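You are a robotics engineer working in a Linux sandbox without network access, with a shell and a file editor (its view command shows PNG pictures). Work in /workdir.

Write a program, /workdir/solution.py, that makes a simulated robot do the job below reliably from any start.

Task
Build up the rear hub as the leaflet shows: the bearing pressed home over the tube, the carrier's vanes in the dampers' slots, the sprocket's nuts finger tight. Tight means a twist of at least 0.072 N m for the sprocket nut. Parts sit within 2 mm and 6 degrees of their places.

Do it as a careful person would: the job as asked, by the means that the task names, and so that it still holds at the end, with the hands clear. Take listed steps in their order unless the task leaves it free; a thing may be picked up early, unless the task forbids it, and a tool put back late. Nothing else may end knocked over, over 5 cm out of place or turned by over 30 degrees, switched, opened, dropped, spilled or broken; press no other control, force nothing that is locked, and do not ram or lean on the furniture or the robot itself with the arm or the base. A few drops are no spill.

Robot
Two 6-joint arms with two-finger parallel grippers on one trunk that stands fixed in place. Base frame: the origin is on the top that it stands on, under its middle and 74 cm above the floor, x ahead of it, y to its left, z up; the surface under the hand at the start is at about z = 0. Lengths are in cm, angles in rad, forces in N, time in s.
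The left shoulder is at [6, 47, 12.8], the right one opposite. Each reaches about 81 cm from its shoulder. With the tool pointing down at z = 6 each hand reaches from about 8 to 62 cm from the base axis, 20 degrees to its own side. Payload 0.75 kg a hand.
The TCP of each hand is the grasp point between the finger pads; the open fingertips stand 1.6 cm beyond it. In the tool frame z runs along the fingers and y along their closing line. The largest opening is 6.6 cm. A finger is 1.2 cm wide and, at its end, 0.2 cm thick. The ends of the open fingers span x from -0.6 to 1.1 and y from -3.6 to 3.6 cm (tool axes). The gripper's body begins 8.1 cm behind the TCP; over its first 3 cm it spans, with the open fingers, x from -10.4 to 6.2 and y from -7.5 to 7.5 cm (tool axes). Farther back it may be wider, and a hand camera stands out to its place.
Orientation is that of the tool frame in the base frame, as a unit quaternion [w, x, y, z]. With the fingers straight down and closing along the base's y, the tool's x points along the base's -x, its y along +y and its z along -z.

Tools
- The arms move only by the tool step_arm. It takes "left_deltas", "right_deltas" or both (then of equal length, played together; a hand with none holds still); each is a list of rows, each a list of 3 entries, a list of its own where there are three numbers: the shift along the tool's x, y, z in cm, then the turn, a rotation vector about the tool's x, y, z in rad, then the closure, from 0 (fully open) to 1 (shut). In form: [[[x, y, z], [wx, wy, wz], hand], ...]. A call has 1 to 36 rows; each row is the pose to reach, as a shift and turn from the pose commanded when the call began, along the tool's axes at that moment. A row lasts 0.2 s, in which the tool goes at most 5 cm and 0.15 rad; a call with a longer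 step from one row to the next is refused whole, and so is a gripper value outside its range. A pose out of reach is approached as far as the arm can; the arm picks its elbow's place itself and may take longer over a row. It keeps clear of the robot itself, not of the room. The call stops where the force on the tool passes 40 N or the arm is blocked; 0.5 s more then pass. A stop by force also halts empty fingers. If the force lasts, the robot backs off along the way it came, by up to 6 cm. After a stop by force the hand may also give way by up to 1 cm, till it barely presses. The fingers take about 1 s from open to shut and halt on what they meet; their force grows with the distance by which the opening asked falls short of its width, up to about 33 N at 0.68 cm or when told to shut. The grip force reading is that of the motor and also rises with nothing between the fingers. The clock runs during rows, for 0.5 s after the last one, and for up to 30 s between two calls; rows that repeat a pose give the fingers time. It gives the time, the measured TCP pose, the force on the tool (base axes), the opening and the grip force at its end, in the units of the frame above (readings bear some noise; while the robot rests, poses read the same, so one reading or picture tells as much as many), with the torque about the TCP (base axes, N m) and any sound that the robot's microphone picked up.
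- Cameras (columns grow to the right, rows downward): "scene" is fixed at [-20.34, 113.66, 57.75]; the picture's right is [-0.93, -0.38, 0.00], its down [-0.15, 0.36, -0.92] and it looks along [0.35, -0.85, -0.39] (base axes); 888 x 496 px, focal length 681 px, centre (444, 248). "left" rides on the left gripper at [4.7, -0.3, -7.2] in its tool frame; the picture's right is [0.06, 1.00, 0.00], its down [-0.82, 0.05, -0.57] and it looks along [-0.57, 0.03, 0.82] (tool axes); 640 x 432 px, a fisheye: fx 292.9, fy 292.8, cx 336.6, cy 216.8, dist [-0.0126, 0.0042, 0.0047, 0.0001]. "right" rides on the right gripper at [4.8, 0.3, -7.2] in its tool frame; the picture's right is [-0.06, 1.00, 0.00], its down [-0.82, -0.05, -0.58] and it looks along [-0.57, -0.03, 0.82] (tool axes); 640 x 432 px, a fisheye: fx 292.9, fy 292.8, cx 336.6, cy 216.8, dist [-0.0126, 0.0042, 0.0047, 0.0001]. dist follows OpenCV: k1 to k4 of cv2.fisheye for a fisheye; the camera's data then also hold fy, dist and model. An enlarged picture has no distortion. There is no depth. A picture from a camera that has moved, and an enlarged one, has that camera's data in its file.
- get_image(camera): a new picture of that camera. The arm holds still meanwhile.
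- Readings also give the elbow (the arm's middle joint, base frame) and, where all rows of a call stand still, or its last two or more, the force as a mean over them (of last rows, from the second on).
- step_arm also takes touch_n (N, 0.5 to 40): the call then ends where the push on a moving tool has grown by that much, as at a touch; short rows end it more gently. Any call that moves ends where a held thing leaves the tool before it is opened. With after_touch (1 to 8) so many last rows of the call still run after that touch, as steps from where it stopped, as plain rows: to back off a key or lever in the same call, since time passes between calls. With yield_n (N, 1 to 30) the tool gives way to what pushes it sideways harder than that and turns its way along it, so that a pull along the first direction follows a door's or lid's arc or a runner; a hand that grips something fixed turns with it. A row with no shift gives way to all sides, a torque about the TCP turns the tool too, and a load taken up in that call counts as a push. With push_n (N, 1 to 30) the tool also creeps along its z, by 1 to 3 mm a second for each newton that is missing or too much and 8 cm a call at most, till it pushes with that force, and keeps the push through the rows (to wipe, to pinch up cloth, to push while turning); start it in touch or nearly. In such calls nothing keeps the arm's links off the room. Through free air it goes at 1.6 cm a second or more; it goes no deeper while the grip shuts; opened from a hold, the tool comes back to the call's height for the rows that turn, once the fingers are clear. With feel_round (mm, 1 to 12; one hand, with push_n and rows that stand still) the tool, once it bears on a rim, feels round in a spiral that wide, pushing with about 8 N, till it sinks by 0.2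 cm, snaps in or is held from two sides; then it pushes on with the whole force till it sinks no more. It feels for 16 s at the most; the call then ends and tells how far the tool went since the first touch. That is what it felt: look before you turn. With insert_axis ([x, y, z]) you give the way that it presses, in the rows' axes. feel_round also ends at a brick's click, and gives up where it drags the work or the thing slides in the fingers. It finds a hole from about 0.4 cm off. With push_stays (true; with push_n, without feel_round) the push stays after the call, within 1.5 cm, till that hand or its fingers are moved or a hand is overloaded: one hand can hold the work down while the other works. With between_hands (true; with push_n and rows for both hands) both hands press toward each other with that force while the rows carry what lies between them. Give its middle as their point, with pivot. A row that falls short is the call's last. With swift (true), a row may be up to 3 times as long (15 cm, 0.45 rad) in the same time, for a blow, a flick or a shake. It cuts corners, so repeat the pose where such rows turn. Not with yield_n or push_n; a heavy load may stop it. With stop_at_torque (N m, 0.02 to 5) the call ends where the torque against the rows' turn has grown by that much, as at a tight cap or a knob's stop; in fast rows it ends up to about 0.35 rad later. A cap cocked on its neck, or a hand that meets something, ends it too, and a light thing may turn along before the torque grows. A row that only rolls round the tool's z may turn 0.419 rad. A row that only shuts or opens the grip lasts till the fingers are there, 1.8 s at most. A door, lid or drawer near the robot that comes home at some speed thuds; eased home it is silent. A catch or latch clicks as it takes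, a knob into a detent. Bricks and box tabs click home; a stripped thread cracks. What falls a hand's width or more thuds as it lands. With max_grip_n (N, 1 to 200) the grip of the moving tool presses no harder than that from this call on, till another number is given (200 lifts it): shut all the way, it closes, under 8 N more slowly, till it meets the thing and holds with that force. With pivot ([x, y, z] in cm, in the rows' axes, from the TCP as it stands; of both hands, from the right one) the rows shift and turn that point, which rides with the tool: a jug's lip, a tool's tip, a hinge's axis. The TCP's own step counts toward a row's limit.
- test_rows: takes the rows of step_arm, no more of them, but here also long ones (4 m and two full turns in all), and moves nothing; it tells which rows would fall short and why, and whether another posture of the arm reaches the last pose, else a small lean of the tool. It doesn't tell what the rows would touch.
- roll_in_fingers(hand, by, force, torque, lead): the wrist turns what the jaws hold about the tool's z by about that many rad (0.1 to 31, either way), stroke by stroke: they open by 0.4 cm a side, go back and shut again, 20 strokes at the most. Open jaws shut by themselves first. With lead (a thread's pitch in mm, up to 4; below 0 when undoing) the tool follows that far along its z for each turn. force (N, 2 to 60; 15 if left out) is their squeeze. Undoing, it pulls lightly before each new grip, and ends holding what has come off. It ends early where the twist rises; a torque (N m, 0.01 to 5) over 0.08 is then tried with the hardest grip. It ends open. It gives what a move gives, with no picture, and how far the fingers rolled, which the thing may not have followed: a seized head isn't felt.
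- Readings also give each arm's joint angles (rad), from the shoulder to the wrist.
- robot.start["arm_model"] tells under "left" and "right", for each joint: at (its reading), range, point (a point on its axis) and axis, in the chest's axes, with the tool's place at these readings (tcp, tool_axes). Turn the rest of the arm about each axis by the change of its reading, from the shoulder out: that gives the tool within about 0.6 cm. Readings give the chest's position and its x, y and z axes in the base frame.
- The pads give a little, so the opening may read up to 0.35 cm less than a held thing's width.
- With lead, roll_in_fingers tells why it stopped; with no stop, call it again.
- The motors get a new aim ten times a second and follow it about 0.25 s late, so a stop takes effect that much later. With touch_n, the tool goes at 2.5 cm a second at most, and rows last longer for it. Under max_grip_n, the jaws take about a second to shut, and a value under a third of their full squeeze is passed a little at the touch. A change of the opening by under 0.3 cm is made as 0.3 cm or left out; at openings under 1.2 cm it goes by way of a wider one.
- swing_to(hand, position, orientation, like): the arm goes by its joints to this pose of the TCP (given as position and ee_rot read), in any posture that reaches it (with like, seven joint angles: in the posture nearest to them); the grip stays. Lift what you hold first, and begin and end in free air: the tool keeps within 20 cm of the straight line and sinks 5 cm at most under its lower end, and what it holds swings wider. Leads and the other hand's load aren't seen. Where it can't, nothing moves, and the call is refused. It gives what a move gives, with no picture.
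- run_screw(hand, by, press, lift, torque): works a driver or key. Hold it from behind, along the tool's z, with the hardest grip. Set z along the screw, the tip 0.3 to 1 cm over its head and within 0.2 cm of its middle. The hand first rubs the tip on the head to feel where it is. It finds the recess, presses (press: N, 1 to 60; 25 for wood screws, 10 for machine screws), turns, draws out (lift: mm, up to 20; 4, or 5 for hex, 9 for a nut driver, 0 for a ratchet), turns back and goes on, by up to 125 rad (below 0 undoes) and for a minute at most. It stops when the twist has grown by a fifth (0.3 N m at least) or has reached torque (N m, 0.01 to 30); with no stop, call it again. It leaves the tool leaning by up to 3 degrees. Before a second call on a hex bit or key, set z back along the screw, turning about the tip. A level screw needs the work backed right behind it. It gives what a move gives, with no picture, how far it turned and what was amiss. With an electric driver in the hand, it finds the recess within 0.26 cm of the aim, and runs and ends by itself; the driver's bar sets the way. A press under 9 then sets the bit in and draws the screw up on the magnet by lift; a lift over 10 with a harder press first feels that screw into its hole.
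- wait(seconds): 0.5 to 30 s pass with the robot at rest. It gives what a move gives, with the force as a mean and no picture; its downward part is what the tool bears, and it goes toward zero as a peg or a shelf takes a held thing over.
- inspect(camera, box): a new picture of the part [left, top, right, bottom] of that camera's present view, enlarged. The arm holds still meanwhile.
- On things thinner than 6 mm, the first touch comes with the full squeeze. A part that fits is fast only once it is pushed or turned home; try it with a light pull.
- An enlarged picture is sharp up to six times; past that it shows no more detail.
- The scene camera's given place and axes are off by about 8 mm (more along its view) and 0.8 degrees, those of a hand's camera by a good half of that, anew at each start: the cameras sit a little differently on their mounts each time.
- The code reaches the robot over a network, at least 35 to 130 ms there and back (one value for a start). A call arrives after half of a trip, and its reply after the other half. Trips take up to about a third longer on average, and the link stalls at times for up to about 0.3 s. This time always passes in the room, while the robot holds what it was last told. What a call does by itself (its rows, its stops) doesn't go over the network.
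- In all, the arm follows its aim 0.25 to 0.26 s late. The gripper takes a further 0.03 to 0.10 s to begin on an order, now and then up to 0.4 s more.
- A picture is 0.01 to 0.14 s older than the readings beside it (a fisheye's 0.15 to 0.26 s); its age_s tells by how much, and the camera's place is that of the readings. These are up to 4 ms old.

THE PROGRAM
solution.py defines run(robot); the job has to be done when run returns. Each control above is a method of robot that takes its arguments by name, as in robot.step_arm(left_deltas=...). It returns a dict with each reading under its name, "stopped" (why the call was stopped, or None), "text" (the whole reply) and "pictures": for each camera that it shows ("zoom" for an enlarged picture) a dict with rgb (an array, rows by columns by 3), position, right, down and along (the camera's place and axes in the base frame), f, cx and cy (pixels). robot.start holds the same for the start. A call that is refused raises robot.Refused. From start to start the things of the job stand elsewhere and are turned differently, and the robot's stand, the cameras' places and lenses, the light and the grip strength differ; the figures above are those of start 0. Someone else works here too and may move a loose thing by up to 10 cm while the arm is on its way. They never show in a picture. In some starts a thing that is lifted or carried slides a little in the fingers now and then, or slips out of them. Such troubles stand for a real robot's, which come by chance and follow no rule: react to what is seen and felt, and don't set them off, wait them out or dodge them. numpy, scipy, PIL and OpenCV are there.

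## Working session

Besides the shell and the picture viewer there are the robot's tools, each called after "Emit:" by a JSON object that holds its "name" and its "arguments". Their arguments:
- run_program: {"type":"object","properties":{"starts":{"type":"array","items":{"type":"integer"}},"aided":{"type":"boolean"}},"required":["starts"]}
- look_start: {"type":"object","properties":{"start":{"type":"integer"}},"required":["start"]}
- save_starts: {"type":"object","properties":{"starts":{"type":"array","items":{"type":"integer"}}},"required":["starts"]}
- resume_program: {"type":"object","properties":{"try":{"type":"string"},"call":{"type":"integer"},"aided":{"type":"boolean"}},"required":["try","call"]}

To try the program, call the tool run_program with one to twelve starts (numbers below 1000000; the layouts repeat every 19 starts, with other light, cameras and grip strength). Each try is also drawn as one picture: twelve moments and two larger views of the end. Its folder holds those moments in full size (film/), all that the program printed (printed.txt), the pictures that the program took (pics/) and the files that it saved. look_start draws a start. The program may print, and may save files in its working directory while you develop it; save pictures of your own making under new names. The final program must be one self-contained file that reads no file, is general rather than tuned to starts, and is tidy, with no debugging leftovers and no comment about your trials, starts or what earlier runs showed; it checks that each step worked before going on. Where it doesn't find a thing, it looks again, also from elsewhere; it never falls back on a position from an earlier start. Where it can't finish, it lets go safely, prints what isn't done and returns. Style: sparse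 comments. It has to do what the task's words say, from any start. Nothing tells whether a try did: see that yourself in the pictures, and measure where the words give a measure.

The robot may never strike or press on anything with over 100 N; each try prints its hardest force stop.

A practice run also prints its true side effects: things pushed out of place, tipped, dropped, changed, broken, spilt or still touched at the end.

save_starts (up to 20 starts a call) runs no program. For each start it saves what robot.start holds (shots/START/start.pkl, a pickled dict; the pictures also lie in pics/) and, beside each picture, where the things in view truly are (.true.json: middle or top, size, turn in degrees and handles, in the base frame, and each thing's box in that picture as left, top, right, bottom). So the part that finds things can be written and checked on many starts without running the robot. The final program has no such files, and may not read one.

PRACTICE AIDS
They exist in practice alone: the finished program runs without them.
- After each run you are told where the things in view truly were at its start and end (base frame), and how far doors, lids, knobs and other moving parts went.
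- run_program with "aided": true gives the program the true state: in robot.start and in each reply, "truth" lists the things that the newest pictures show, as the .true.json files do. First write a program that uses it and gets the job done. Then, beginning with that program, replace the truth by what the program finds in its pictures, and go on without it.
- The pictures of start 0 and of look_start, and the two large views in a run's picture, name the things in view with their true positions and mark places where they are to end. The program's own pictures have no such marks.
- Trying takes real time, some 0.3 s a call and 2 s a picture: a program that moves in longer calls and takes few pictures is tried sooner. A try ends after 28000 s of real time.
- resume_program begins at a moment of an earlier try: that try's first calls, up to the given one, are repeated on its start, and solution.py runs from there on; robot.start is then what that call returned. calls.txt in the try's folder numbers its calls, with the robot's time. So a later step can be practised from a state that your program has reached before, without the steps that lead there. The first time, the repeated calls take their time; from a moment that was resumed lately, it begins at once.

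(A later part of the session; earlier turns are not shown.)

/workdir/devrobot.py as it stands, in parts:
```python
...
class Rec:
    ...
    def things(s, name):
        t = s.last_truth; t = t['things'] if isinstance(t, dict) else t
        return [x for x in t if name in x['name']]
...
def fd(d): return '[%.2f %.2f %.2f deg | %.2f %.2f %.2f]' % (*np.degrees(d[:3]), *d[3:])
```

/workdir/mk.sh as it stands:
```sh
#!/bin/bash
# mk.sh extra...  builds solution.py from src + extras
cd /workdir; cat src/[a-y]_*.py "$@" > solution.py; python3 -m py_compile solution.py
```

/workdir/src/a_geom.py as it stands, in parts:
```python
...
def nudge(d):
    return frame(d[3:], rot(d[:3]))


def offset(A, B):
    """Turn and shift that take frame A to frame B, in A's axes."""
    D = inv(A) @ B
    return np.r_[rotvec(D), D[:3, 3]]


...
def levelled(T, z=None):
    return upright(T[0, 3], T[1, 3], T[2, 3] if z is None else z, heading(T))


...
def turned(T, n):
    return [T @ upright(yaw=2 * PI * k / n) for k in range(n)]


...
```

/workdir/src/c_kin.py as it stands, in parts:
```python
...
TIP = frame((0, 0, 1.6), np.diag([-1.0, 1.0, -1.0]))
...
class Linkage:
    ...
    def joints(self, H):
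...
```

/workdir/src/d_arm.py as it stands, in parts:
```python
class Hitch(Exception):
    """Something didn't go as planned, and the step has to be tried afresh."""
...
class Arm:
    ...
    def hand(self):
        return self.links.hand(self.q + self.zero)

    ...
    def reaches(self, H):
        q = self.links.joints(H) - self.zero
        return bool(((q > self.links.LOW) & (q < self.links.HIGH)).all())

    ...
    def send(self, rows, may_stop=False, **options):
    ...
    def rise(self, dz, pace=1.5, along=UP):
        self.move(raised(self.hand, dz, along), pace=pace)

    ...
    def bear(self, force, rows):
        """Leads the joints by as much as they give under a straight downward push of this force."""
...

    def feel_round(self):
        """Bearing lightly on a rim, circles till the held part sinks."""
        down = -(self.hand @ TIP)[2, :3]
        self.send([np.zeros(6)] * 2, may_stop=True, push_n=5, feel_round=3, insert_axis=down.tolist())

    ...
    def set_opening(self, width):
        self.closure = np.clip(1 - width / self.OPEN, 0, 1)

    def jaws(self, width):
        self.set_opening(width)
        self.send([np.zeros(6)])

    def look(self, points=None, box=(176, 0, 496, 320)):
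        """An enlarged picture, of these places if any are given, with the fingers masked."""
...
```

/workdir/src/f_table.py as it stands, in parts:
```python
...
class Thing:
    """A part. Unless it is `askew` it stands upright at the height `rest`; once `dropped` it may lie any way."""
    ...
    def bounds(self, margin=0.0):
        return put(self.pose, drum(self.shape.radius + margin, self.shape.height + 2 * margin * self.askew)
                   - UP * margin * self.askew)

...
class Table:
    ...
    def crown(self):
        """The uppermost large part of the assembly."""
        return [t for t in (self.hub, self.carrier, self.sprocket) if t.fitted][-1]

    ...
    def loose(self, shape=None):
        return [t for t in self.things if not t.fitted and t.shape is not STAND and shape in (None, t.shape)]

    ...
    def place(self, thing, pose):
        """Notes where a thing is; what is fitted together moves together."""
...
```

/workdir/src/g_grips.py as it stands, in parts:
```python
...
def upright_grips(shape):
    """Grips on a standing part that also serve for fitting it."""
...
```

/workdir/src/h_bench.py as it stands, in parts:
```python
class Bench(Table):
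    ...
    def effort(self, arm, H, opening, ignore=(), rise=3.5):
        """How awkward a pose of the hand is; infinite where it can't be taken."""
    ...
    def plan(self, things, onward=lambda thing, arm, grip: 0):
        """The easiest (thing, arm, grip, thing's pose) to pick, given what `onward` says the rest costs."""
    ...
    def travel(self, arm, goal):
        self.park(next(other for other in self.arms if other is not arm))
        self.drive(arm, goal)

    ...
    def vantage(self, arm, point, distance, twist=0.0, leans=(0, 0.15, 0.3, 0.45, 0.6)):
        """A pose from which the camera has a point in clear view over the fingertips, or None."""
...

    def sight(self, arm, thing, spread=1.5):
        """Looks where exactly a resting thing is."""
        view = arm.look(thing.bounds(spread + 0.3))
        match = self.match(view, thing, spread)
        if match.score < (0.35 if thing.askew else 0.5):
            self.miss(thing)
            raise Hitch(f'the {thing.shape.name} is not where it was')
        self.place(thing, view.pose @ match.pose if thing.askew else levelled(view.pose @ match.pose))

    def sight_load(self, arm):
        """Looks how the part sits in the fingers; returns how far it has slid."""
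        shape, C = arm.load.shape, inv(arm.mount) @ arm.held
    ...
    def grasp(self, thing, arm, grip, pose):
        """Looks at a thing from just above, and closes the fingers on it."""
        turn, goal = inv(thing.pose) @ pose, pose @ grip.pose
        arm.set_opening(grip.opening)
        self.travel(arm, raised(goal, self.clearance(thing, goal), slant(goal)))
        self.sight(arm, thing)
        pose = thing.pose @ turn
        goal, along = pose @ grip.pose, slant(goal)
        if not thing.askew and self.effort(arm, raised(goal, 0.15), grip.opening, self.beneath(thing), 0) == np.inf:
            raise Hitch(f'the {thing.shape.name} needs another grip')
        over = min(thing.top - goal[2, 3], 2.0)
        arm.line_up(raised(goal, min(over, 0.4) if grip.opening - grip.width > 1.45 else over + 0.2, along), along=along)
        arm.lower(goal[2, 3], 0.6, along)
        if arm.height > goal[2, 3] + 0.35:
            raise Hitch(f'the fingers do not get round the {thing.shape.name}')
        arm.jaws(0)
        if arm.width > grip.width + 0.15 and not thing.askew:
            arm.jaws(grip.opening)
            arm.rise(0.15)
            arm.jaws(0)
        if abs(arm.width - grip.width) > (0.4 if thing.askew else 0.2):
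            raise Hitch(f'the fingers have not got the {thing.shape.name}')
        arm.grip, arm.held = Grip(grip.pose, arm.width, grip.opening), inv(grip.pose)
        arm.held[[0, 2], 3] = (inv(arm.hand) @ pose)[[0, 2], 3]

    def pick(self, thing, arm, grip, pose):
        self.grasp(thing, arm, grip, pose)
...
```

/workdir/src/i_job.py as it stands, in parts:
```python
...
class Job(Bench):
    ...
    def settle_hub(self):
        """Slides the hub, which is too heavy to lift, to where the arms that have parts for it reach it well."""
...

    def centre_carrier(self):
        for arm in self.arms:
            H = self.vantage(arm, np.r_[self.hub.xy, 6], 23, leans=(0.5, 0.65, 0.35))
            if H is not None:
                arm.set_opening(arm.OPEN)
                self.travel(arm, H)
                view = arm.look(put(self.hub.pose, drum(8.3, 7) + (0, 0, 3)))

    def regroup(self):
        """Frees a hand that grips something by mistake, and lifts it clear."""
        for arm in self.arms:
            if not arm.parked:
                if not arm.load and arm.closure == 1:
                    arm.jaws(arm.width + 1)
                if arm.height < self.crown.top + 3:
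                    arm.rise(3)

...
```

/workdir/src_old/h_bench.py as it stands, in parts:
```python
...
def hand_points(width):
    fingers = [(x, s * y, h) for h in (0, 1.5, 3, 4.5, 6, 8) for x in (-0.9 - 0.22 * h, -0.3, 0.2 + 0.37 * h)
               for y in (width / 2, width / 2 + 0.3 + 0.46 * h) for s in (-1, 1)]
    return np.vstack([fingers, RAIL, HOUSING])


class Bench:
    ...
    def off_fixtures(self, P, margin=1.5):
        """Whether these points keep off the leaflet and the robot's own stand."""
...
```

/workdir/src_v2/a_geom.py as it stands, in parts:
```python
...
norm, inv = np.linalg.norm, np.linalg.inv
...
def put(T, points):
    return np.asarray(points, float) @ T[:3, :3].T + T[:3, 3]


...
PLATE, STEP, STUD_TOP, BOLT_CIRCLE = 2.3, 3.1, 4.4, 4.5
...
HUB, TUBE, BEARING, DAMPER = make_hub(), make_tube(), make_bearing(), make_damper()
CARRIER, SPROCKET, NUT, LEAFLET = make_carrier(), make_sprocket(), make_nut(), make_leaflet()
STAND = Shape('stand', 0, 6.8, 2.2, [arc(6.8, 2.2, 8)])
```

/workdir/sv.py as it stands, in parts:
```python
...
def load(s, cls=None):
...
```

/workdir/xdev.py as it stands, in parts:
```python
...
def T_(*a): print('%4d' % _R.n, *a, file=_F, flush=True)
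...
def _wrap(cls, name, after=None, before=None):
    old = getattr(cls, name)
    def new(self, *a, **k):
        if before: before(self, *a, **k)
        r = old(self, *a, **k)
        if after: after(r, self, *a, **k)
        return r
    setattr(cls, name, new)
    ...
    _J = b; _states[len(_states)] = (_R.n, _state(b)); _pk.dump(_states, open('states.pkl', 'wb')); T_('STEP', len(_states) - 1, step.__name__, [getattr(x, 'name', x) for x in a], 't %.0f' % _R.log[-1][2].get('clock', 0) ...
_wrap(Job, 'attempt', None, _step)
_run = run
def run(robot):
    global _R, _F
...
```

View /workdir/tmp/m.png

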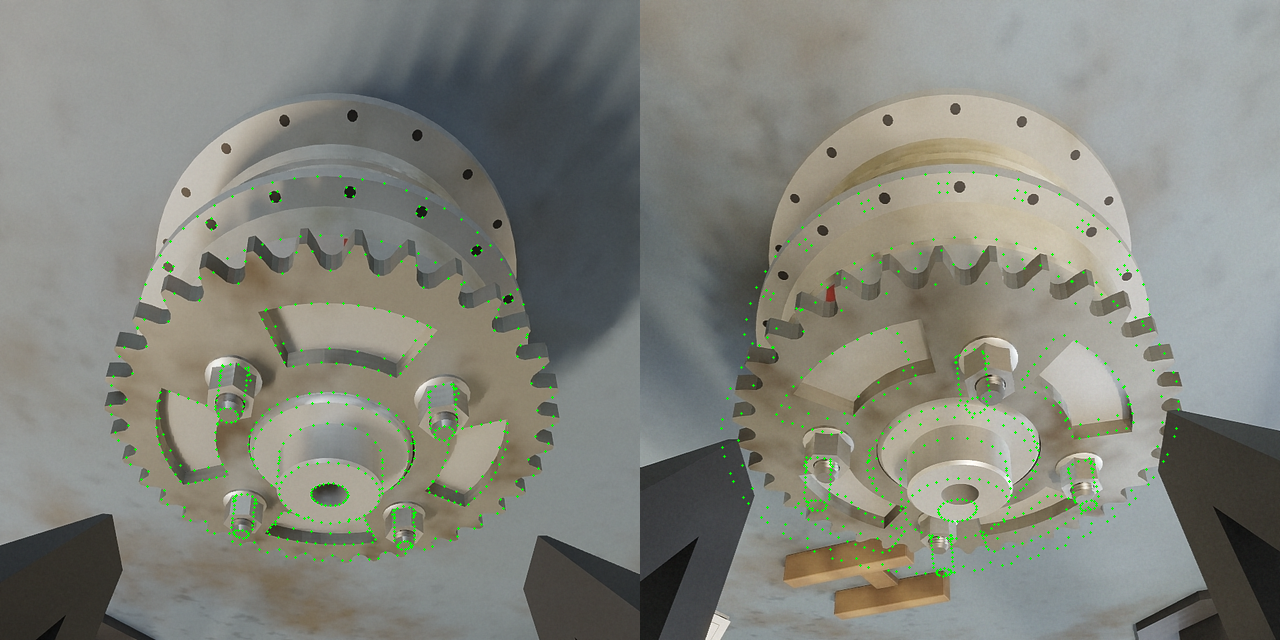

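```bash
cd /workdir && python3 - <<'E'
import re
p='src/i_job.py'; s=open(p).read()
a=s.index('    def centre_carrier(self):'); b=s.index('    def regroup(self):')
s=s[:a]+'''    def carrier_play(self):
        """Looks from the side which turn and shift, in the hub's frame, would centre carrier and sprocket on it."""
        for arm in sorted(self.arms, key=lambda arm: arm.parked != self.failures % 2):
            H = self.vantage(arm, np.r_[self.hub.xy, 6], 23, leans=(0.5, 0.65, 0.35))
            if H is not None:
                arm.set_opening(arm.OPEN)
                self.travel(arm, H)
                view = self.sight(arm, self.sprocket, 1.2, (0.02, 0.02, 0.1, 1, 1, 0.4))
                carrier, hub = (self.match(view, t, 0.3, (1e-4, 1e-4, 0.03, 0.2, 0.2, 1e-3)) for t in (self.carrier, self.hub))
                if min(carrier.score, hub.score) > 0.4:
                    off = offset(self.hub.pose, view.pose @ carrier.pose @ inv(self.carrier.pose) @ self.hub.pose)
                    return (offset(self.hub.pose, view.pose @ hub.pose) - off / 2) * (0, 0, 1, 1, 1, 0)
        raise Hitch('it does not show how the carrier sits')

    def centre_carrier(self):
        """Takes up what the carrier has shifted within its play on the dampers."""
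        if not self.crown.known or self.failures:
            self.settle_hub()
        for trims in range(6):
            move = self.carrier_play()
            if norm(move[3:]) + BOLT_CIRCLE * abs(move[2]) < 0.12 + 0.012 * trims:
                return
            way = self.plan([self.carrier])
            if not way:
                break
            _, arm, grip, _ = way
            goal = self.grasp(*way) @ inv(self.carrier.pose) @ self.hub.pose @ nudge(move)
            self.sight(arm, self.sprocket, 0.4)
            arm.drag(goal @ inv(self.hub.pose) @ arm.hand)
            arm.jaws(grip.opening)
            arm.rise(4)
        raise Hitch('the carrier does not stay centred')

'''+s[b:]
open(p,'w').write(s)
p='src/h_bench.py'; s=open(p).read()
s=s.replace('''    def sight(self, arm, thing, spread=1.5):
        """Looks where exactly a resting thing is."""
        view = arm.look(thing.bounds(spread + 0.3))
        match = self.match(view, thing, spread)
''','''    def sight(self, arm, thing, spread=1.5, sigma=None):
        """Looks where exactly a resting thing is; returns the picture, placed by that thing."""
        view = arm.look(thing.bounds(spread + 0.3))
        match = self.match(view, thing, spread, sigma)
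''')
s=s.replace('''        self.place(thing, view.pose @ match.pose if thing.askew else levelled(view.pose @ match.pose))
''','''        self.place(thing, view.pose @ match.pose if thing.askew else levelled(view.pose @ match.pose))
        view.pose = thing.pose @ inv(match.pose)
        return view
''')
s=s.replace('''        """Looks at a thing from just above, and closes the fingers on it."""''','''        """Looks at a thing from just above, and closes the fingers on it; returns where it stood."""''')
s=s.replace('''        self.sight(arm, thing)
        pose = thing.pose @ turn''','''        self.sight(arm, self.crown if thing.fitted else thing)
        pose = thing.pose @ turn''')
s=s.replace('''        arm.held[[0, 2], 3] = (inv(arm.hand) @ pose)[[0, 2], 3]
''','''        arm.held[[0, 2], 3] = (inv(arm.hand) @ pose)[[0, 2], 3]
        return thing.pose
''')
open(p,'w').write(s)
p='src/d_arm.py'; s=open(p).read()
s=s.replace('''    def feel_round(self):''','''    def drag(self, goal):
        """Works the hand to a pose close by, against the friction of what it holds, and takes the strain off."""
        aim = self.links.joints(goal) - self.zero
        lead = np.where(abs(aim - self.q) > 0.001, np.sign(aim - self.q) * self.PLAY * 0.7, 0)
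        for _ in range(14):
            before = self.q
            self.send([offset(self.links.hand(before + self.slack) @ TIP, self.links.hand(aim + lead) @ TIP)] * 2)
            self.slack, lead = aim + lead - self.q, lead + 0.6 * (aim - self.q)
            miss = offset(self.hand, goal)
            if norm(miss[3:5]) + BOLT_CIRCLE * abs(miss[2]) < 0.05:
                break
        self.bear(0, 2)

    def feel_round(self):''')
open(p,'w').write(s)
E
cat > st.py <<'E'
from dev import *
SH={s.name:s for s in (HUB,TUBE,BEARING,DAMPER,CARRIER,SPROCKET,NUT,STAND)}
def restore(job,blob):
    S=pickle.loads(blob); job.leaflet=S['leaflet']
    for a,d in zip(job.arms,S['arms']): a.__dict__.update(d)
    job.things=[]
    for d in S['things']:
        t=Thing(SH[d['shape']]); t.__dict__.update({k:v for k,v in d.items() if k!='shape'}); job.things.append(t)
    job.hub,job.carrier,job.sprocket=job.things[:3]
def state(run,k):
    st=pickle.load(open('runs/%s/log.pkl'%run,'rb'))[0][2]
    st['pictures']={c:dict(p,rgb=np.zeros((432,640,3),np.uint8)) for c,p in st['pictures'].items()}
    class R: start=st; Refused=Exception
    job=Job(R); S=pickle.load(open('runs/%s/states.pkl'%run,'rb')); restore(job,S[k if k>=0 else len(S)+k][1]); return job
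E
tail -12 runs/028_start229/trace.txt | cut -c1-200; python3 - <<'E'
from st import *
j=state('028_start229',-2)
for t in j.things: print(t.shape.name,t.fitted,t.known,t.pose[:3,3])
nut=j.loose(NUT)[0]
print(j.plan([nut]))
for arm in j.arms:
  for g in upright_grips(NUT):
    for P in turned(nut.pose,6):
        H=P@g.pose; Q=put(H,hand_points(g.opening))
        print(arm.side,round(g.cost,1),arm.reaches(H),j.off_fixtures(Q),arm.links.joints(H), j.effort(arm,H,g.opening,[nut])) if g.cost==0 else 0
E
```

```text
 609 !! HITCH the nut is out of reach
 609    lane (array([19.765,  1.384]), array([21.,  1.])) []
 609 !! HITCH the nut is out of reach
 609    lane (array([19.765,  1.384]), array([21.,  1.])) []
 609 !! HITCH the nut is out of reach
 609    lane (array([19.765,  1.384]), array([21.,  1.])) []
 609 !! HITCH the nut is out of reach
 609    lane (array([19.765,  1.384]), array([21.,  1.])) []
 609 !! HITCH the nut is out of reach
 609    lane (array([19.765,  1.384]), array([21.,  1.])) []
 609 !! HITCH the nut is out of reach
 609 STEP 14 t 950
hub True True [19.765  1.384 -0.135]
carrier True True [19.765  1.384  5.265]
sprocket True True [19.765  1.384  7.565]
tube True True [19.765  1.384  0.915]
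bearing True True [19.765  1.384  5.715]
damper True True [20.463  5.17   4.465]
nut False True [7.267 5.23  0.   ]
damper True True [19.066 -2.402  4.465]
nut True True [22.316 -2.323  8.288]
damper True True [23.551  0.685  4.465]
nut True True [17.213  5.091  8.3  ]
damper True True [15.979  2.083  4.465]
nut True True [23.471  3.936  8.278]
stand False True [29.918 26.046  0.   ]
(<dev.Thing object at 0x7fd3bf8b8050>, <dev.Arm object at 0x7fd3aa95f4d0>, <dev.Grip object at 0x7fd3aa9ea7a0>, array([[ 0.943,  0.334,  0.   ,  7.267],
       [-0.334,  0.943,  0.   ,  5.23 ],
       [ 0.   ,  0.   ,  1.   ,  0.   ],
       [ 0.   ,  0.   ,  0.   ,  1.   ]]))
left 0 True False [-1.543  0.573  1.581  0.     0.988  2.462] inf
left 0 True False [-1.545  0.578  1.573  0.     0.991  1.413] inf
left 0 True False [-1.542  0.582  1.565  0.     0.994  0.369] inf
left 0 True False [-1.537  0.581  1.567  0.     0.994 -0.674] inf
left 0 True False [-1.536  0.576  1.575  0.     0.99  -1.719] inf
left 0 True False [-1.538  0.572  1.582  0.     0.987 -2.769] inf
right 0 True False [ 1.549  0.903  0.998  0.     1.24  -0.729] inf
right 0 True False [ 1.55   0.897  1.011  0.     1.234 -1.775] inf
right 0 False False [ 1.548  0.891  1.021  0.     1.23  -2.825] inf
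right 0 True False [1.544 0.893 1.018 0.    1.231 2.407] inf
right 0 True False [1.543 0.9   1.005 0.    1.237 1.359] inf
right 0 True False [1.545 0.905 0.995 0.    1.242 0.314] inf
```

```bash
cd /workdir && python3 - <<'E'
p='xdev.py'; s=open(p).read()
s=s.replace("_wrap(Job, 'attempt', None, _step)","""_wrap(Job, 'attempt', None, _step)
_wrap(Job, 'carrier_play', lambda r, b: T_('   PLAY', fd(r)))
_wrap(Arm, 'drag', lambda r, arm, g: T_('   dragged', fd(offset(arm.hand, g))), lambda arm, g: T_('   drag', fd(offset(arm.hand, g))))""")
open(p,'w').write(s)
E
./mk.sh devrobot.py xdev.py
```

```text
(no output)
```

Emit:
{"name": "run_program", "arguments": {"starts": [229,230,232,233], "aided": true}}

```text
start 229: the program ran to its end; ended at 1314 s after 792 calls; force stops 0; side effects: none; picture: runs/031_start229/film.png
truly, at the start (base frame, cm): rear wheel hub middle [29.2, 9.0, 3.5], turned -88.0 degrees; distance tube middle [15.8, 1.5, 2.4], turned -160.0 degrees; rubber damper middle [10.2, -20.0, 1.2], turned -155.0 degrees; rubber damper middle [7.1, -9.9, 1.2], turned 23.0 degrees; rubber damper middle [42.2, -19.3, 1.2], turned -36.0 degrees; rubber damper middle [35.6, -28.7, 1.2], turned -87.0 degrees; sprocket carrier middle [27.7, -12.7, 2.3], turned -77.0 degrees; rear sprocket middle [29.5, 26.0, 2.5], turned -90.0 degrees; wheel bearing middle [19.6, -34.3, 0.6], turned -117.0 degrees; sprocket nut middle [8.4, 32.2, 0.5], turned -35.0 degrees; sprocket nut middle [7.0, 5.1, 0.5], turned 94.0 degrees; sprocket nut middle [10.9, 8.5, 0.5], turned 78.0 degrees; sprocket nut middle [19.9, 36.7, 0.5], turned -11.0 degrees; leaflet middle [52.5, 7.6, 13.3], turned -89.0 degrees
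truly, at the end (base frame, cm): rear wheel hub middle [20.3, 1.0, 3.5], turned -100.0 degrees; distance tube middle [20.3, 1.1, 3.4], turned 166.0 degrees; rubber damper middle [21.1, 4.8, 5.8], turned 80.0 degrees; rubber damper middle [19.8, -2.8, 5.8], turned -99.0 degrees; sprocket carrier middle [20.4, 1.0, 7.7], turned -100.0 degrees; rear sprocket middle [20.4, 1.0, 8.0], turned 170.0 degrees; sprocket nut middle [17.8, 4.7, 8.8], turned -49.0 degrees; sprocket nut middle [16.8, -1.6, 8.8], turned 158.0 degrees; sprocket nut middle [24.1, 3.6, 8.8], turned 71.0 degrees; sprocket nut middle [23.0, -2.7, 8.8], turned -43.0 degrees
calls 792 hitches 3

start 230: the program ran to its end; ended at 1513 s after 950 calls; force stops 0; side effects: none; picture: runs/031_start230/film.png
truly, at the start (base frame, cm): rear wheel hub middle [30.7, -7.5, 3.5], turned -89.0 degrees; distance tube middle [40.2, -21.7, 2.4], turned 91.0 degrees; rubber damper middle [13.8, 1.3, 1.2], turned -133.0 degrees; rubber damper middle [6.7, -14.9, 1.2], turned 125.0 degrees; rubber damper middle [31.7, -27.0, 1.2], turned 114.0 degrees; rubber damper middle [43.7, -15.1, 1.2], turned -17.0 degrees; sprocket carrier middle [50.5, -38.1, 2.3], turned -155.0 degrees; rear sprocket middle [34.5, 21.0, 2.5], turned -90.0 degrees; wheel bearing middle [14.1, 10.5, 0.6], turned 68.0 degrees; sprocket nut middle [39.9, 7.5, 0.5], turned 57.0 degrees; sprocket nut middle [33.4, 7.9, 0.5], turned 147.0 degrees; sprocket nut middle [47.6, 1.0, 0.5], turned -96.0 degrees; sprocket nut middle [8.2, 24.8, 0.5], turned 106.0 degrees; leaflet middle [61.7, 4.4, 13.3], turned -87.0 degrees
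truly, at the end (base frame, cm): rear wheel hub middle [21.0, -0.7, 3.5], turned -87.0 degrees; distance tube middle [21.1, -0.7, 3.4], turned 100.0 degrees; rubber damper middle [17.2, -1.0, 5.8], turned -177.0 degrees; rubber damper middle [21.1, -4.6, 5.8], turned -87.0 degrees; rubber damper middle [20.8, 3.1, 5.8], turned 93.0 degrees; rubber damper middle [24.9, -0.6, 5.8], turned 3.0 degrees; sprocket carrier middle [21.0, -0.8, 7.7], turned -87.0 degrees; rear sprocket middle [21.0, -0.8, 8.0], turned -177.0 degrees; wheel bearing middle [21.0, -0.7, 6.5], turned 71.0 degrees; sprocket nut middle [24.0, 2.6, 8.8], turned 26.0 degrees; sprocket nut middle [17.7, 2.2, 8.8], turned 53.0 degrees; sprocket nut middle [24.4, -3.8, 8.8], turned -28.0 degrees; sprocket nut middle [18.0, -4.1, 8.8], turned 114.0 degrees
calls 950 hitches 8

start 232: the program ran to its end; ended at 1440 s after 879 calls; force stops 4, the hardest at 44 N; side effects: none; picture: runs/031_start232/film.png
truly, at the start (base frame, cm): rear wheel hub middle [43.4, 1.9, 3.5], turned -154.0 degrees; distance tube middle [8.3, 10.1, 2.4], turned 143.0 degrees; rubber damper middle [28.1, -5.4, 1.2], turned 37.0 degrees; rubber damper middle [28.7, -18.8, 1.2], turned -175.0 degrees; rubber damper middle [41.0, -38.2, 1.2], turned 133.0 degrees; rubber damper middle [25.7, -30.7, 1.2], turned 82.0 degrees; sprocket carrier middle [43.2, -19.5, 2.3], turned -13.0 degrees; rear sprocket middle [39.5, 26.0, 2.5], turned -90.0 degrees; wheel bearing middle [29.0, 11.3, 0.6], turned 64.0 degrees; sprocket nut middle [19.5, -7.3, 0.5], turned -149.0 degrees; sprocket nut middle [22.6, 7.7, 0.5], turned -40.0 degrees; sprocket nut middle [25.4, 24.9, 0.5], turned 107.0 degrees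; sprocket nut middle [39.9, 17.8, 0.5], turned 20.0 degrees; leaflet middle [67.4, 11.6, 13.3], turned -90.0 degrees
truly, at the end (base frame, cm): rear wheel hub middle [22.2, -1.2, 3.5], turned -156.0 degrees; rubber damper middle [25.8, 0.4, 5.8], turned 24.0 degrees; rubber damper middle [23.7, -4.6, 5.8], turned -66.0 degrees; rubber damper middle [18.7, -2.7, 5.8], turned -156.0 degrees; rubber damper middle [20.7, 2.3, 5.8], turned 114.0 degrees; sprocket carrier middle [22.2, -1.2, 7.7], turned 24.0 degrees; rear sprocket middle [22.2, -1.2, 8.0], turned -155.0 degrees; wheel bearing middle [22.2, -1.2, 6.5], turned 55.0 degrees; sprocket nut middle [26.4, -2.9, 8.8], turned -167.0 degrees; sprocket nut middle [18.1, 0.4, 8.8], turned -43.0 degrees; sprocket nut middle [23.9, 3.0, 8.8], turned 79.0 degrees; sprocket nut middle [20.6, -5.4, 8.8], turned -166.0 degrees
calls 875 hitches 5

start 233: the program ran to its end; ended at 1629 s after 979 calls; force stops 0; side effects: none; picture: runs/031_start233/film.png
truly, at the start (base frame, cm): rear wheel hub middle [42.1, 8.0, 3.5], turned -161.0 degrees; distance tube middle [21.5, -24.0, 2.4], turned 156.0 degrees; rubber damper middle [16.3, 2.7, 1.2], turned -168.0 degrees; rubber damper middle [37.4, -42.3, 1.2], turned -5.0 degrees; rubber damper middle [47.2, -35.5, 1.2], turned -52.0 degrees; rubber damper middle [49.2, -15.6, 1.2], turned -177.0 degrees; sprocket carrier middle [34.2, -12.4, 2.3], turned -57.0 degrees; rear sprocket middle [39.5, 26.0, 2.5], turned -90.0 degrees; wheel bearing middle [27.4, 16.5, 0.6], turned 37.0 degrees; sprocket nut middle [19.4, -13.0, 0.5], turned 132.0 degrees; sprocket nut middle [46.8, 27.9, 0.5], turned 0.0 degrees; sprocket nut middle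 [26.5, 6.7, 0.5], turned 64.0 degrees; sprocket nut middle [29.2, 39.2, 0.5], turned -6.0 degrees; leaflet middle [66.1, 8.1, 13.3], turned -91.0 degrees
truly, at the end (base frame, cm): rear wheel hub middle [21.4, -1.0, 3.5], turned -144.0 degrees; rubber damper middle [18.2, -3.1, 5.8], turned -144.0 degrees; rubber damper middle [24.5, 1.3, 5.8], turned 35.0 degrees; rubber damper middle [23.6, -4.1, 5.8], turned -55.0 degrees; sprocket carrier middle [21.4, -1.0, 7.7], turned -55.0 degrees; rear sprocket middle [21.4, -1.0, 8.0], turned -145.0 degrees; wheel bearing middle [21.4, -1.0, 6.5], turned 3.0 degrees; sprocket nut middle [25.8, -1.8, 8.8], turned 86.0 degrees; sprocket nut middle [20.6, -5.4, 8.8], turned 55.0 degrees; sprocket nut middle [16.9, -0.2, 8.8], turned 57.0 degrees; sprocket nut middle [22.2, 3.4, 8.8], turned -63.0 degrees
calls 979 hitches 5
```

```bash
cd /workdir; for n in 229 230 232 233; do echo == $n; grep -E "HITCH|STEP|FIND|identify|PLAY|drag|SET DOWN|LOOK" runs/031_start$n/trace.txt | cut -c1-190; done
```

```text
== 229
   0 STEP 0 new [] t 0
  72 STEP 1 insert ['tube'] t 0
  83  SET DOWN tube
 134 !! HITCH the tube is not in its seat
 134  LOOK FOR tube
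 140    identify tube 3 [20.5  1.2  4. ] 12.0 -> 0.42 ('(20.56 1.37 1.02 | 170.0 tilt 0.5)', 'true d(-0.2 -0.1) z[1.0, 5.8] yaw 0 tilt 0')
 146    identify tube 3 [20.5  1.4  3.4] 0.9 -> 0.49 ('(20.54 1.37 5.82 | 170.1 tilt 178.5)', 'true d(-0.3 -0.0) z[1.0, 5.8] yaw 0 tilt 0')
 146    FIND tube  fitted (20.58 1.32 1.05 | 147.5 tilt 0.0)
 146 STEP 2 insert ['bearing'] t 0
 168 !! HITCH the hand does not get to its place
 183 STEP 3 press_bearing [] t 0
 196 STEP 4 insert ['damper', 1] t 339
 221 STEP 5 insert ['damper', 2] t 0
 248 !! HITCH the damper is not in its seat
 248  LOOK FOR damper
 254    identify damper 3 [16.7  1.9  4. ] 12.0 -> 0.35 ('(16.65 1.61 5.44 | 167.7 tilt 16.5)', 'true d(-0.2 0.0) z[4.3, 8.7] yaw 1 tilt 14')
 260    identify damper 3 [16.8  1.9  6.6] 1.2 -> 0.34 ('(16.71 1.68 5.28 | 168.5 tilt 14.3)', 'true d(-0.3 -0.0) z[4.3, 8.7] yaw 1 tilt 14')
 260    FIND damper askew  (16.71 1.68 5.28 | 168.5 tilt 14.3)
 272  SET DOWN damper
 316 STEP 6 insert ['damper', 3] t 0
 344 STEP 7 insert ['damper', 4] t 0
 370 STEP 8 insert ['carrier'] t 0
 396 STEP 9 insert ['sprocket'] t 0
 430 STEP 10 fit_nut [1] t 0
 512 STEP 11 fit_nut [2] t 810
 587 STEP 12 fit_nut [3] t 949
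 671 STEP 13 fit_nut [4] t 1107
 759 STEP 14 centre_carrier [] t 1268
 761    PLAY [-0.00 -0.00 0.97 deg | -0.10 -0.04 0.00]
 772    drag [0.01 0.00 1.07 deg | 0.02 0.12 0.00]
 787    dragged [0.16 0.03 -0.06 deg | 0.01 0.09 0.01]
 791    PLAY [-0.00 -0.00 0.03 deg | -0.09 -0.00 0.00]
 791 STEP 15 stand_down [] t 0
== 230
   0 STEP 0 new [] t 0
  72 STEP 1 insert ['tube'] t 0
  86  SET DOWN damper
 123 !! HITCH the hub is not where it was
 123  LOOK FOR hub
 126  SET DOWN tube
 145 !! HITCH stopped in row 9 (right hand): the held thing left the tool; the commanded pose is now the measured one
 149 !! HITCH the hub is not where it was
 149  LOOK FOR hub
 162 !! HITCH stopped in row 9 (right hand): the held thing left the tool; the commanded pose is now the measured one
 177 !! HITCH the hub is not where it was
 177  LOOK FOR hub
 180  SET DOWN tube
 199 !! HITCH stopped in row 8 (right hand): the held thing left the tool; the commanded pose is now the measured one
 214 !! HITCH the hub is not where it was
 214  LOOK FOR hub
 217  SET DOWN tube
 269 STEP 2 insert ['bearing'] t 0
 293 STEP 3 press_bearing [] t 0
 306 STEP 4 insert ['damper', 1] t 510
 333 STEP 5 insert ['damper', 2] t 0
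 362 STEP 6 insert ['damper', 3] t 0
 394 !! HITCH the damper is not in its seat
 394  LOOK FOR damper
 401    identify damper 3 [20.8  3.2  4. ] 12.0 -> 0.36 ('(20.84 3.20 4.70 | 93.1 tilt 4.0)', 'true d(-0.2 0.0) z[4.6, 7.0] yaw -0 tilt 0')
 407    identify damper 3 [20.8  3.3  5.9] 1.2 -> 0.29 ('(20.82 3.33 4.55 | 93.1 tilt 3.2)', 'true d(-0.2 -0.1) z[4.6, 7.0] yaw -0 tilt 0')
 407    FIND damper  fitted (20.86 3.39 4.60 | 93.4 tilt 0.0)
 407 STEP 7 insert ['damper', 4] t 0
 441 STEP 8 insert ['carrier'] t 0
 464 STEP 9 insert ['sprocket'] t 0
 495 STEP 10 fit_nut [1] t 0
 580 STEP 11 fit_nut [2] t 935
 655 STEP 12 fit_nut [3] t 1072
 730 STEP 13 fit_nut [4] t 1210
 822 STEP 14 centre_carrier [] t 1374
 824    PLAY [-0.00 -0.00 0.63 deg | -0.14 0.01 0.00]
 838    drag [-0.00 0.00 0.61 deg | 0.03 -0.10 -0.00]
 853    dragged [0.16 -0.16 0.36 deg | -0.01 0.09 0.10]
 857    PLAY [0.00 0.00 0.86 deg | 0.16 0.00 -0.00]
 867    drag [0.00 0.00 0.76 deg | -0.01 0.11 -0.00]
 882    dragged [0.00 0.16 0.04 deg | -0.05 -0.04 0.03]
 886    PLAY [-0.00 -0.00 -1.15 deg | -0.05 -0.03 0.00]
 895    drag [0.00 -0.00 -1.22 deg | 0.06 -0.05 0.00]
 910    dragged [-0.15 0.17 0.23 deg | -0.05 0.09 0.07]
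 914    PLAY [-0.00 0.00 0.60 deg | 0.17 0.02 0.00]
 930    drag [0.01 0.00 0.57 deg | 0.00 0.21 -0.01]
 945    dragged [0.01 0.16 -0.00 deg | -0.06 0.07 0.02]
 949    PLAY [-0.00 -0.00 0.12 deg | 0.05 0.06 0.00]
 949 STEP 15 stand_down [] t 0
== 232
   0 STEP 0 new [] t 0
  72 STEP 1 insert ['tube'] t 0
  86  SET DOWN nut
 111  SET DOWN nut
 134  SET DOWN damper
 178 !! HITCH the tube sits badly in the fingers
 204 !! HITCH the tube is not in its seat
 204  LOOK FOR tube
 210    identify tube 3 [23.1 -1.2  4. ] 12.0 -> 0.36 ('(23.12 -0.99 0.78 | -64.7 tilt 4.2)', 'true d(-0.8 0.1) z[1.0, 5.8] yaw 0 tilt 0')
 216    identify tube 3 [23.1 -1.2  3.2] 0.9 -> 0.48 ('(23.12 -1.10 0.84 | -64.7 tilt 2.6)', 'true d(-0.8 0.1) z[1.0, 5.8] yaw 0 tilt 0')
 216    FIND tube  fitted (23.14 -1.29 0.88 | -87.2 tilt 0.0)
 216 STEP 2 insert ['bearing'] t 0
 242 STEP 3 press_bearing [] t 0
 316 STEP 4 insert ['damper', 1] t 482
 342 STEP 5 insert ['damper', 2] t 0
 371 STEP 6 insert ['damper', 3] t 0
 402 STEP 7 insert ['damper', 4] t 0
 413 !! HITCH the damper slipped out of the fingers
 415  LOOK FOR damper
 421    identify damper 3 [ 28.6 -15.6   4. ] 12.0 -> 0.48 ('(29.73 -17.16 0.18 | -154.0 tilt 3.1)', 'true d(-0.8 -0.1) z[0.0, 2.4] yaw -0 tilt 0')
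 427    identify damper 3 [ 29.7 -17.1   1.4] 1.2 -> 0.31 ('(29.69 -17.14 0.04 | -154.4 tilt 1.8)', 'true d(-0.8 -0.1) z[0.0, 2.4] yaw 0 tilt 0')
 427    FIND damper   (29.69 -17.14 0.00 | -154.4 tilt 0.0)
 458 STEP 8 insert ['carrier'] t 0
 490 STEP 9 insert ['sprocket'] t 0
 522 STEP 10 fit_nut [1] t 0
 598 STEP 11 fit_nut [2] t 908
 675 STEP 12 fit_nut [3] t 1054
 751 STEP 13 fit_nut [4] t 1203
 830 STEP 14 centre_carrier [] t 1365
 835 !! HITCH it does not show how the carrier sits
 841 !! HITCH it does not show how the carrier sits
 843    PLAY [-0.00 -0.00 -0.26 deg | 0.06 0.08 0.00]
 857    drag [0.00 -0.00 -0.28 deg | -0.03 0.05 0.02]
 867    dragged [0.05 -0.08 0.23 deg | 0.01 0.00 0.02]
 874    PLAY [-0.00 0.00 0.17 deg | 0.04 0.08 -0.00]
 874 STEP 15 stand_down [] t 0
== 233
   0 STEP 0 new [] t 0
 109 STEP 1 insert ['tube'] t 0
 119  SET DOWN damper
 144  SET DOWN nut
 206 !! HITCH the tube is not in its seat
 206  LOOK FOR tube
 212    identify tube 3 [20.7 -1.1  4. ] 12.0 -> 0.31 ('(20.58 -1.59 0.97 | 126.6 tilt 6.2)', 'true d(0.7 0.4) z[1.0, 5.8] yaw 0 tilt 0')
 218    identify tube 3 [20.6 -1.3  3.4] 0.9 -> 0.31 ('(20.27 -1.30 0.99 | -0.0 tilt 4.8)', 'true d(0.9 0.3) z[1.0, 5.8] yaw 0 tilt 0')
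 218    FIND tube  fitted (20.65 -1.11 0.97 | -31.1 tilt 0.0)
 218 STEP 2 insert ['bearing'] t 0
 245 STEP 3 press_bearing [] t 0
 259 STEP 4 insert ['damper', 1] t 403
 309 STEP 5 insert ['damper', 2] t 0
 319 !! HITCH the damper slipped out of the fingers
 321  LOOK FOR damper
 327    identify damper 3 [ 46.4 -31.2   4. ] 12.0 -> 0.50 ('(46.23 -36.46 0.06 | -49.1 tilt 3.3)', 'true d(0.4 0.1) z[0.0, 2.4] yaw -1 tilt 0')
 333    identify damper 3 [ 46.2 -36.5   1.3] 1.2 -> 0.40 ('(46.20 -36.44 0.13 | -49.1 tilt 2.0)', 'true d(0.4 0.1) z[0.0, 2.4] yaw -1 tilt 0')
 333    FIND damper   (46.20 -36.44 0.00 | -49.1 tilt 0.0)
 348 !! HITCH the damper slipped out of the fingers
 350  LOOK FOR damper
 356    identify damper 3 [ 43.1 -21.    4. ] 12.0 -> 0.52 ('(45.37 -27.29 0.03 | -40.9 tilt 3.2)', 'true d(0.5 0.1) z[0.0, 2.4] yaw -0 tilt 0')
 362    identify damper 3 [ 45.3 -27.3   1.2] 1.2 -> 0.36 ('(45.27 -27.28 0.17 | -41.2 tilt 0.8)', 'true d(0.5 0.1) z[0.0, 2.4] yaw 0 tilt 0')
 362    FIND damper   (45.27 -27.28 0.00 | -41.2 tilt 0.0)
 364 !! HITCH the damper is not where it was
 392 STEP 6 insert ['damper', 3] t 0
 418 STEP 7 insert ['damper', 4] t 0
 418  LOOK FOR damper
 449 STEP 8 insert ['carrier'] t 0
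 481 STEP 9 insert ['sprocket'] t 0
 508 !! HITCH the sprocket slipped out of the fingers
 510  LOOK FOR sprocket
 516    identify sprocket 3 [21.1 -0.8  4. ] 12.0 -> 0.40 ('(20.72 -0.97 7.89 | -54.0 tilt 0.5)', 'true d(0.7 -0.1) z[7.7, 8.3] yaw 0 tilt 0')
 522    identify sprocket 3 [20.7 -1.   8.2] 1.9 -> 0.45 ('(20.74 -0.99 7.88 | -54.1 tilt 0.6)', 'true d(0.7 -0.1) z[7.7, 8.3] yaw 0 tilt 0')
 522    FIND sprocket  fitted (20.78 -0.98 7.82 | -54.9 tilt 0.0)
 522 STEP 10 fit_nut [1] t 0
 607 STEP 11 fit_nut [2] t 935
 684 STEP 12 fit_nut [3] t 1073
 768 STEP 13 fit_nut [4] t 1230
 768  LOOK FOR nut
 813    identify nut 3 [5. 0. 2.] 12.0 -> 0.21 ('(-6.23 0.15 1.06 | 126.8 tilt 95.6)', 'true d(22.7 -0.3) z[8.3, 9.3] yaw -10 tilt 0')
 820    identify nut 3 [-5.7  0.2  1. ] 0.6 -> -0.00 ('(-5.68 0.10 1.19 | -80.1 tilt 89.9)', 'true d(22.2 -0.3) z[8.3, 9.3] yaw 17 tilt 0')
 828    identify nut 3 [45. 30.  2.] 12.0 -> 0.40 ('(46.20 27.85 -0.04 | -1.4 tilt 3.1)', 'true d(0.6 0.0) z[0.0, 1.1] yaw 1 tilt 0')
 834    identify nut 3 [46.2 27.9  0.5] 0.6 -> 0.47 ('(46.26 27.87 -0.10 | 59.9 tilt 0.7)', 'true d(0.5 0.0) z[0.0, 1.1] yaw 0 tilt 0')
 834    FIND nut   (46.26 27.87 0.00 | 59.9 tilt 0.0)
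 912 STEP 14 centre_carrier [] t 1530
 914    PLAY [-0.00 0.00 -0.29 deg | 0.09 0.11 0.00]
 925    drag [-0.00 -0.00 -0.28 deg | -0.12 0.12 0.00]
 940    dragged [0.10 0.29 -0.11 deg | -0.16 0.06 -0.00]
 947    PLAY [-0.00 0.00 -0.43 deg | 0.03 0.18 0.00]
 956    drag [-0.00 0.00 -0.51 deg | -0.17 0.05 0.04]
 971    dragged [-0.10 -0.07 0.02 deg | 0.06 0.00 0.02]
 978    PLAY [-0.00 -0.00 0.58 deg | 0.03 0.01 0.00]
 978 STEP 15 stand_down [] t 0
```

```bash
cd /workdir && awk '$1>=72 && $1<=270' runs/031_start230/trace.txt | cut -c1-170 | head -90
```

```text
  72    match l sprocket 0.91 n412 [-0.22 -0.05 -0.02 deg | -0.08 -0.07 0.01] true d(0.0 -0.2) z[2.2, 2.8] yaw -0 tilt 0
  72    stock 18 missing []
  72    found hub(31,-7) car(51,-38) spr(35,21) tub(41,-21) bea(14,11) dam(44,-15) nut(34,8) dam(14,1) nut(40,8) dam(32,-27) nut(48,1) dam(7,-15) nut(8,25) sta(35,21) [[0
  72 STEP 1 insert ['tube'] t 0
  72    lane (array([30.98 , -7.353]), array([23., -2.])) ['damper']
  72  GRASP damper left (14.07 1.21 0.00 | -132.2 tilt 0.0) span 46 cost 0.0 q5 -0.2 w 2.98/4.8 tilt 0
  74    match l damper 0.68 n129 [-0.28 0.26 -0.14 deg | -0.09 -0.08 -0.24] true d(-0.3 -0.0) z[0.0, 2.4] yaw -1 tilt 0
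  84    lower left -0.02 push 0.1
  85    grasped w 2.98 push 6.8 [0.00 0.00 0.00 deg | -0.08 -0.17 0.02]
  86  SET DOWN damper
  88    held 0.35/0.57 slid 0.10 [-0.36 0.18 -0.18 deg | -0.05 -0.09 0.03] w 2.98 true d(-0.2 0.0) z[2.7, 5.2] yaw 0 tilt 0
  94    lower left 0.20 push 14.0
  94    let go (17.91 19.94 -0.16 | -132.4 tilt 0.4) hand tilt 1
  96    lane (array([30.98 , -7.353]), array([21.,  0.])) []
  96  GRASP hub right (30.98 -7.35 0.00 | 1.7 tilt 0.0) span 47 cost 0.0 q5 -0.1 w 4.70/6.4 tilt 0
  99    match r hub 0.72 n447 [-0.11 -0.27 0.20 deg | 0.07 0.03 -0.07] true d(-0.3 -0.2) z[0.0, 7.1] yaw -1 tilt 0
 104    lower left 0.04 push 1.7
 105    grasped w 4.78 push 5.3 [0.00 0.00 0.00 deg | -0.03 -0.06 0.08]
 108    bear 0 z 5.90 [6.9, 4.6, 1.8]  
 111    match r hub 0.56 n454 [-0.09 -0.19 9.09 deg | -0.88 -0.30 -0.13] true d(-0.3 -0.1) z[0.0, 7.1] yaw 5 tilt 0
 111    lane (array([19.689, -0.063]), array([21.,  0.])) []
 111  GRASP tube right (40.77 -21.41 0.00 | 0.0 tilt 0.0) span 43 cost 0.0 q5 -0.1 w 1.55/3.4 tilt 0
 113    match r tube 0.78 n109 [-0.11 -0.54 -0.00 deg | -0.18 -0.15 0.33] true d(-0.4 -0.1) z[0.0, 4.8] yaw 0 tilt 0
 118    lower left 0.01 push 0.2
 119    grasped w 1.56 push 5.4 [0.00 0.00 0.00 deg | -0.01 0.00 0.01]
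 122    held 0.10/0.86 slid 0.11 [0.27 -0.57 -0.03 deg | -0.03 0.02 -0.09] w 1.56 true d(-0.2 -0.1) z[8.7, 13.5] yaw 0 tilt 0
 123    match r hub 0.06 n368 [0.05 0.02 3.74 deg | -1.08 -0.12 0.12] true d(1.4 -9.0) z[0.0, 7.1] yaw 3 tilt 0
 123 !! HITCH the hub is not where it was
 123  LOOK FOR hub
 126    stock 1 missing []
 126    lane (array([20.386, -9.15 ]), array([21.,  0.])) []
 126  SET DOWN tube
 129    held 0.09/0.84 slid 0.01 [0.15 -0.58 -0.03 deg | -0.03 0.01 -0.09] w 1.56 true d(-0.5 -0.2) z[2.1, 7.0] yaw 0 tilt 2
 134    lower left 0.54 push 14.4
 134    let go (30.09 -42.16 0.24 | -0.2 tilt 0.2) hand tilt 0
 136  GRASP hub right (20.39 -9.15 0.00 | 15.1 tilt 0.0) span 40 cost 0.0 q5 -0.1 w 4.70/6.4 tilt 0
 138    match r hub 0.72 n446 [-0.13 -0.23 0.04 deg | -0.02 0.01 -0.13] true d(-0.4 -0.2) z[0.0, 7.1] yaw -0 tilt 0
 143    lower left 0.04 push 1.4
 144    grasped w 4.78 push 3.0 [0.00 0.00 0.00 deg | -0.02 -0.03 0.14]
 145 !! HITCH stopped in row 9 (right hand): the held thing left the tool; the commanded pose is now the measured one
 147    lane (array([20.812, -3.498]), array([21.,  0.])) []
 147  GRASP hub right (20.81 -3.50 0.00 | 15.0 tilt 0.0) span 46 cost 0.0 q5 -0.1 w 4.70/6.4 tilt 0
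 149    match r hub 0.09 n447 [-0.04 -0.02 4.63 deg | -0.57 -1.74 -0.03] true d(-0.4 -1.6) z[0.0, 7.1] yaw -9 tilt 0
 149 !! HITCH the hub is not where it was
 149  LOOK FOR hub
 151    stock 1 missing []
 151    lane (array([20.607, -6.746]), array([21.,  0.])) []
 151  GRASP hub right (20.61 -6.75 0.00 | 11.0 tilt 0.0) span 43 cost 0.0 q5 -0.0 w 4.70/6.4 tilt 0
 153    match r hub 0.72 n461 [-0.14 -0.22 0.07 deg | 0.03 0.00 -0.12] true d(-0.3 -0.2) z[0.0, 7.1] yaw -0 tilt 0
 160    lower left 0.07 push 0.9
 161    grasped w 4.78 push 4.6 [0.00 0.00 0.00 deg | -0.03 -0.05 0.07]
 162 !! HITCH stopped in row 9 (right hand): the held thing left the tool; the commanded pose is now the measured one
 164    lane (array([21.133, -1.159]), array([21.,  0.])) []
 164  GRASP tube right (30.09 -42.16 0.00 | -0.2 tilt 0.0) span 25 cost 0.0 q5 -0.2 w 1.55/3.4 tilt 0
 166    match r tube 0.72 n108 [-0.11 -0.48 -0.00 deg | -0.08 -0.03 0.31] true d(-0.5 -0.1) z[0.0, 4.8] yaw 0 tilt 0
 172    lower left -0.01 push 1.3
 173    grasped w 1.56 push 2.9 [0.00 0.00 0.00 deg | 0.20 0.00 0.14]
 176    held 0.09/0.85 slid 0.06 [-0.08 -1.03 -0.01 deg | 0.18 -0.00 0.10] w 1.56 true d(-0.2 0.0) z[8.2, 13.1] yaw 0 tilt 0
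 177    match r hub 0.10 n355 [0.06 -0.11 3.18 deg | -0.02 -1.69 -0.05] true d(-0.8 -1.9) z[0.0, 7.1] yaw -7 tilt 0
 177 !! HITCH the hub is not where it was
 177  LOOK FOR hub
 180    stock 1 missing []
 180    lane (array([20.908, -4.624]), array([21.,  0.])) []
 180  SET DOWN tube
 183    held 0.09/0.84 slid 0.00 [-0.07 -1.02 -0.01 deg | 0.18 -0.00 0.10] w 1.56 true d(-0.5 -0.2) z[2.0, 6.9] yaw 0 tilt 1
 187    lower left 0.58 push 6.2
 187    let go (29.90 -42.02 0.28 | 22.3 tilt 0.5) hand tilt 1
 189  GRASP hub right (20.91 -4.62 0.00 | 7.3 tilt 0.0) span 45 cost 0.0 q5 0.1 w 4.70/6.4 tilt 0
 191    match r hub 0.71 n447 [-0.25 -0.22 -0.05 deg | -0.02 -0.01 -0.14] true d(-0.3 -0.1) z[0.0, 7.1] yaw -0 tilt 0
 197    lower left -0.06 push 0.7
 198    grasped w 4.78 push 5.7 [0.00 0.00 0.00 deg | -0.06 -0.10 0.15]
 199 !! HITCH stopped in row 8 (right hand): the held thing left the tool; the commanded pose is now the measured one
 201    lane (array([22.015,  0.19 ]), array([22.015,  0.19 ])) []
 201  GRASP tube right (29.90 -42.02 0.00 | 22.3 tilt 0.0) span 24 cost 0.0 q5 -0.2 w 1.55/3.4 tilt 0
 203    match r tube 0.73 n109 [-0.32 -0.45 -0.00 deg | -0.00 -0.06 0.33] true d(-0.5 -0.1) z[0.0, 4.8] yaw 0 tilt 0
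 209    lower left -0.04 push 1.0
 210    grasped w 1.56 push 4.2 [0.00 0.00 0.00 deg | 0.10 0.00 0.07]
 213    held 0.11/0.72 slid 0.07 [-0.10 -0.92 -0.01 deg | 0.10 -0.00 0.01] w 1.56 true d(-0.2 -0.0) z[8.1, 12.9] yaw 0 tilt 1
 214    match r hub 0.13 n351 [-0.09 0.12 -4.73 deg | -1.53 -1.69 -0.02] true d(-0.2 -1.1) z[0.0, 7.1] yaw 3 tilt 0
 214 !! HITCH the hub is not where it was
 214  LOOK FOR hub
 217    stock 1 missing []
 217    lane (array([20.795, -2.714]), array([21.,  0.])) []
 217  SET DOWN tube
 220    held 0.10/0.81 slid 0.00 [-0.11 -0.93 -0.01 deg | 0.10 -0.00 0.01] w 1.56 true d(-0.5 -0.1) z[1.9, 6.8] yaw 0 tilt 2
 225    lower left 0.57 push 15.2
 225    let go (30.05 -41.96 0.27 | 22.1 tilt 0.3) hand tilt 1
 227  GRASP hub right (20.79 -2.71 0.00 | 5.2 tilt 0.0) span 47 cost 0.0 q5 0.1 w 4.70/6.4 tilt 0
 229    match r hub 0.71 n448 [-0.18 -0.30 -0.01 deg | 0.02 0.03 -0.14] true d(-0.3 -0.1) z[0.0, 7.1] yaw -0 tilt 0
 238    lower left -0.04 push 0.4
```

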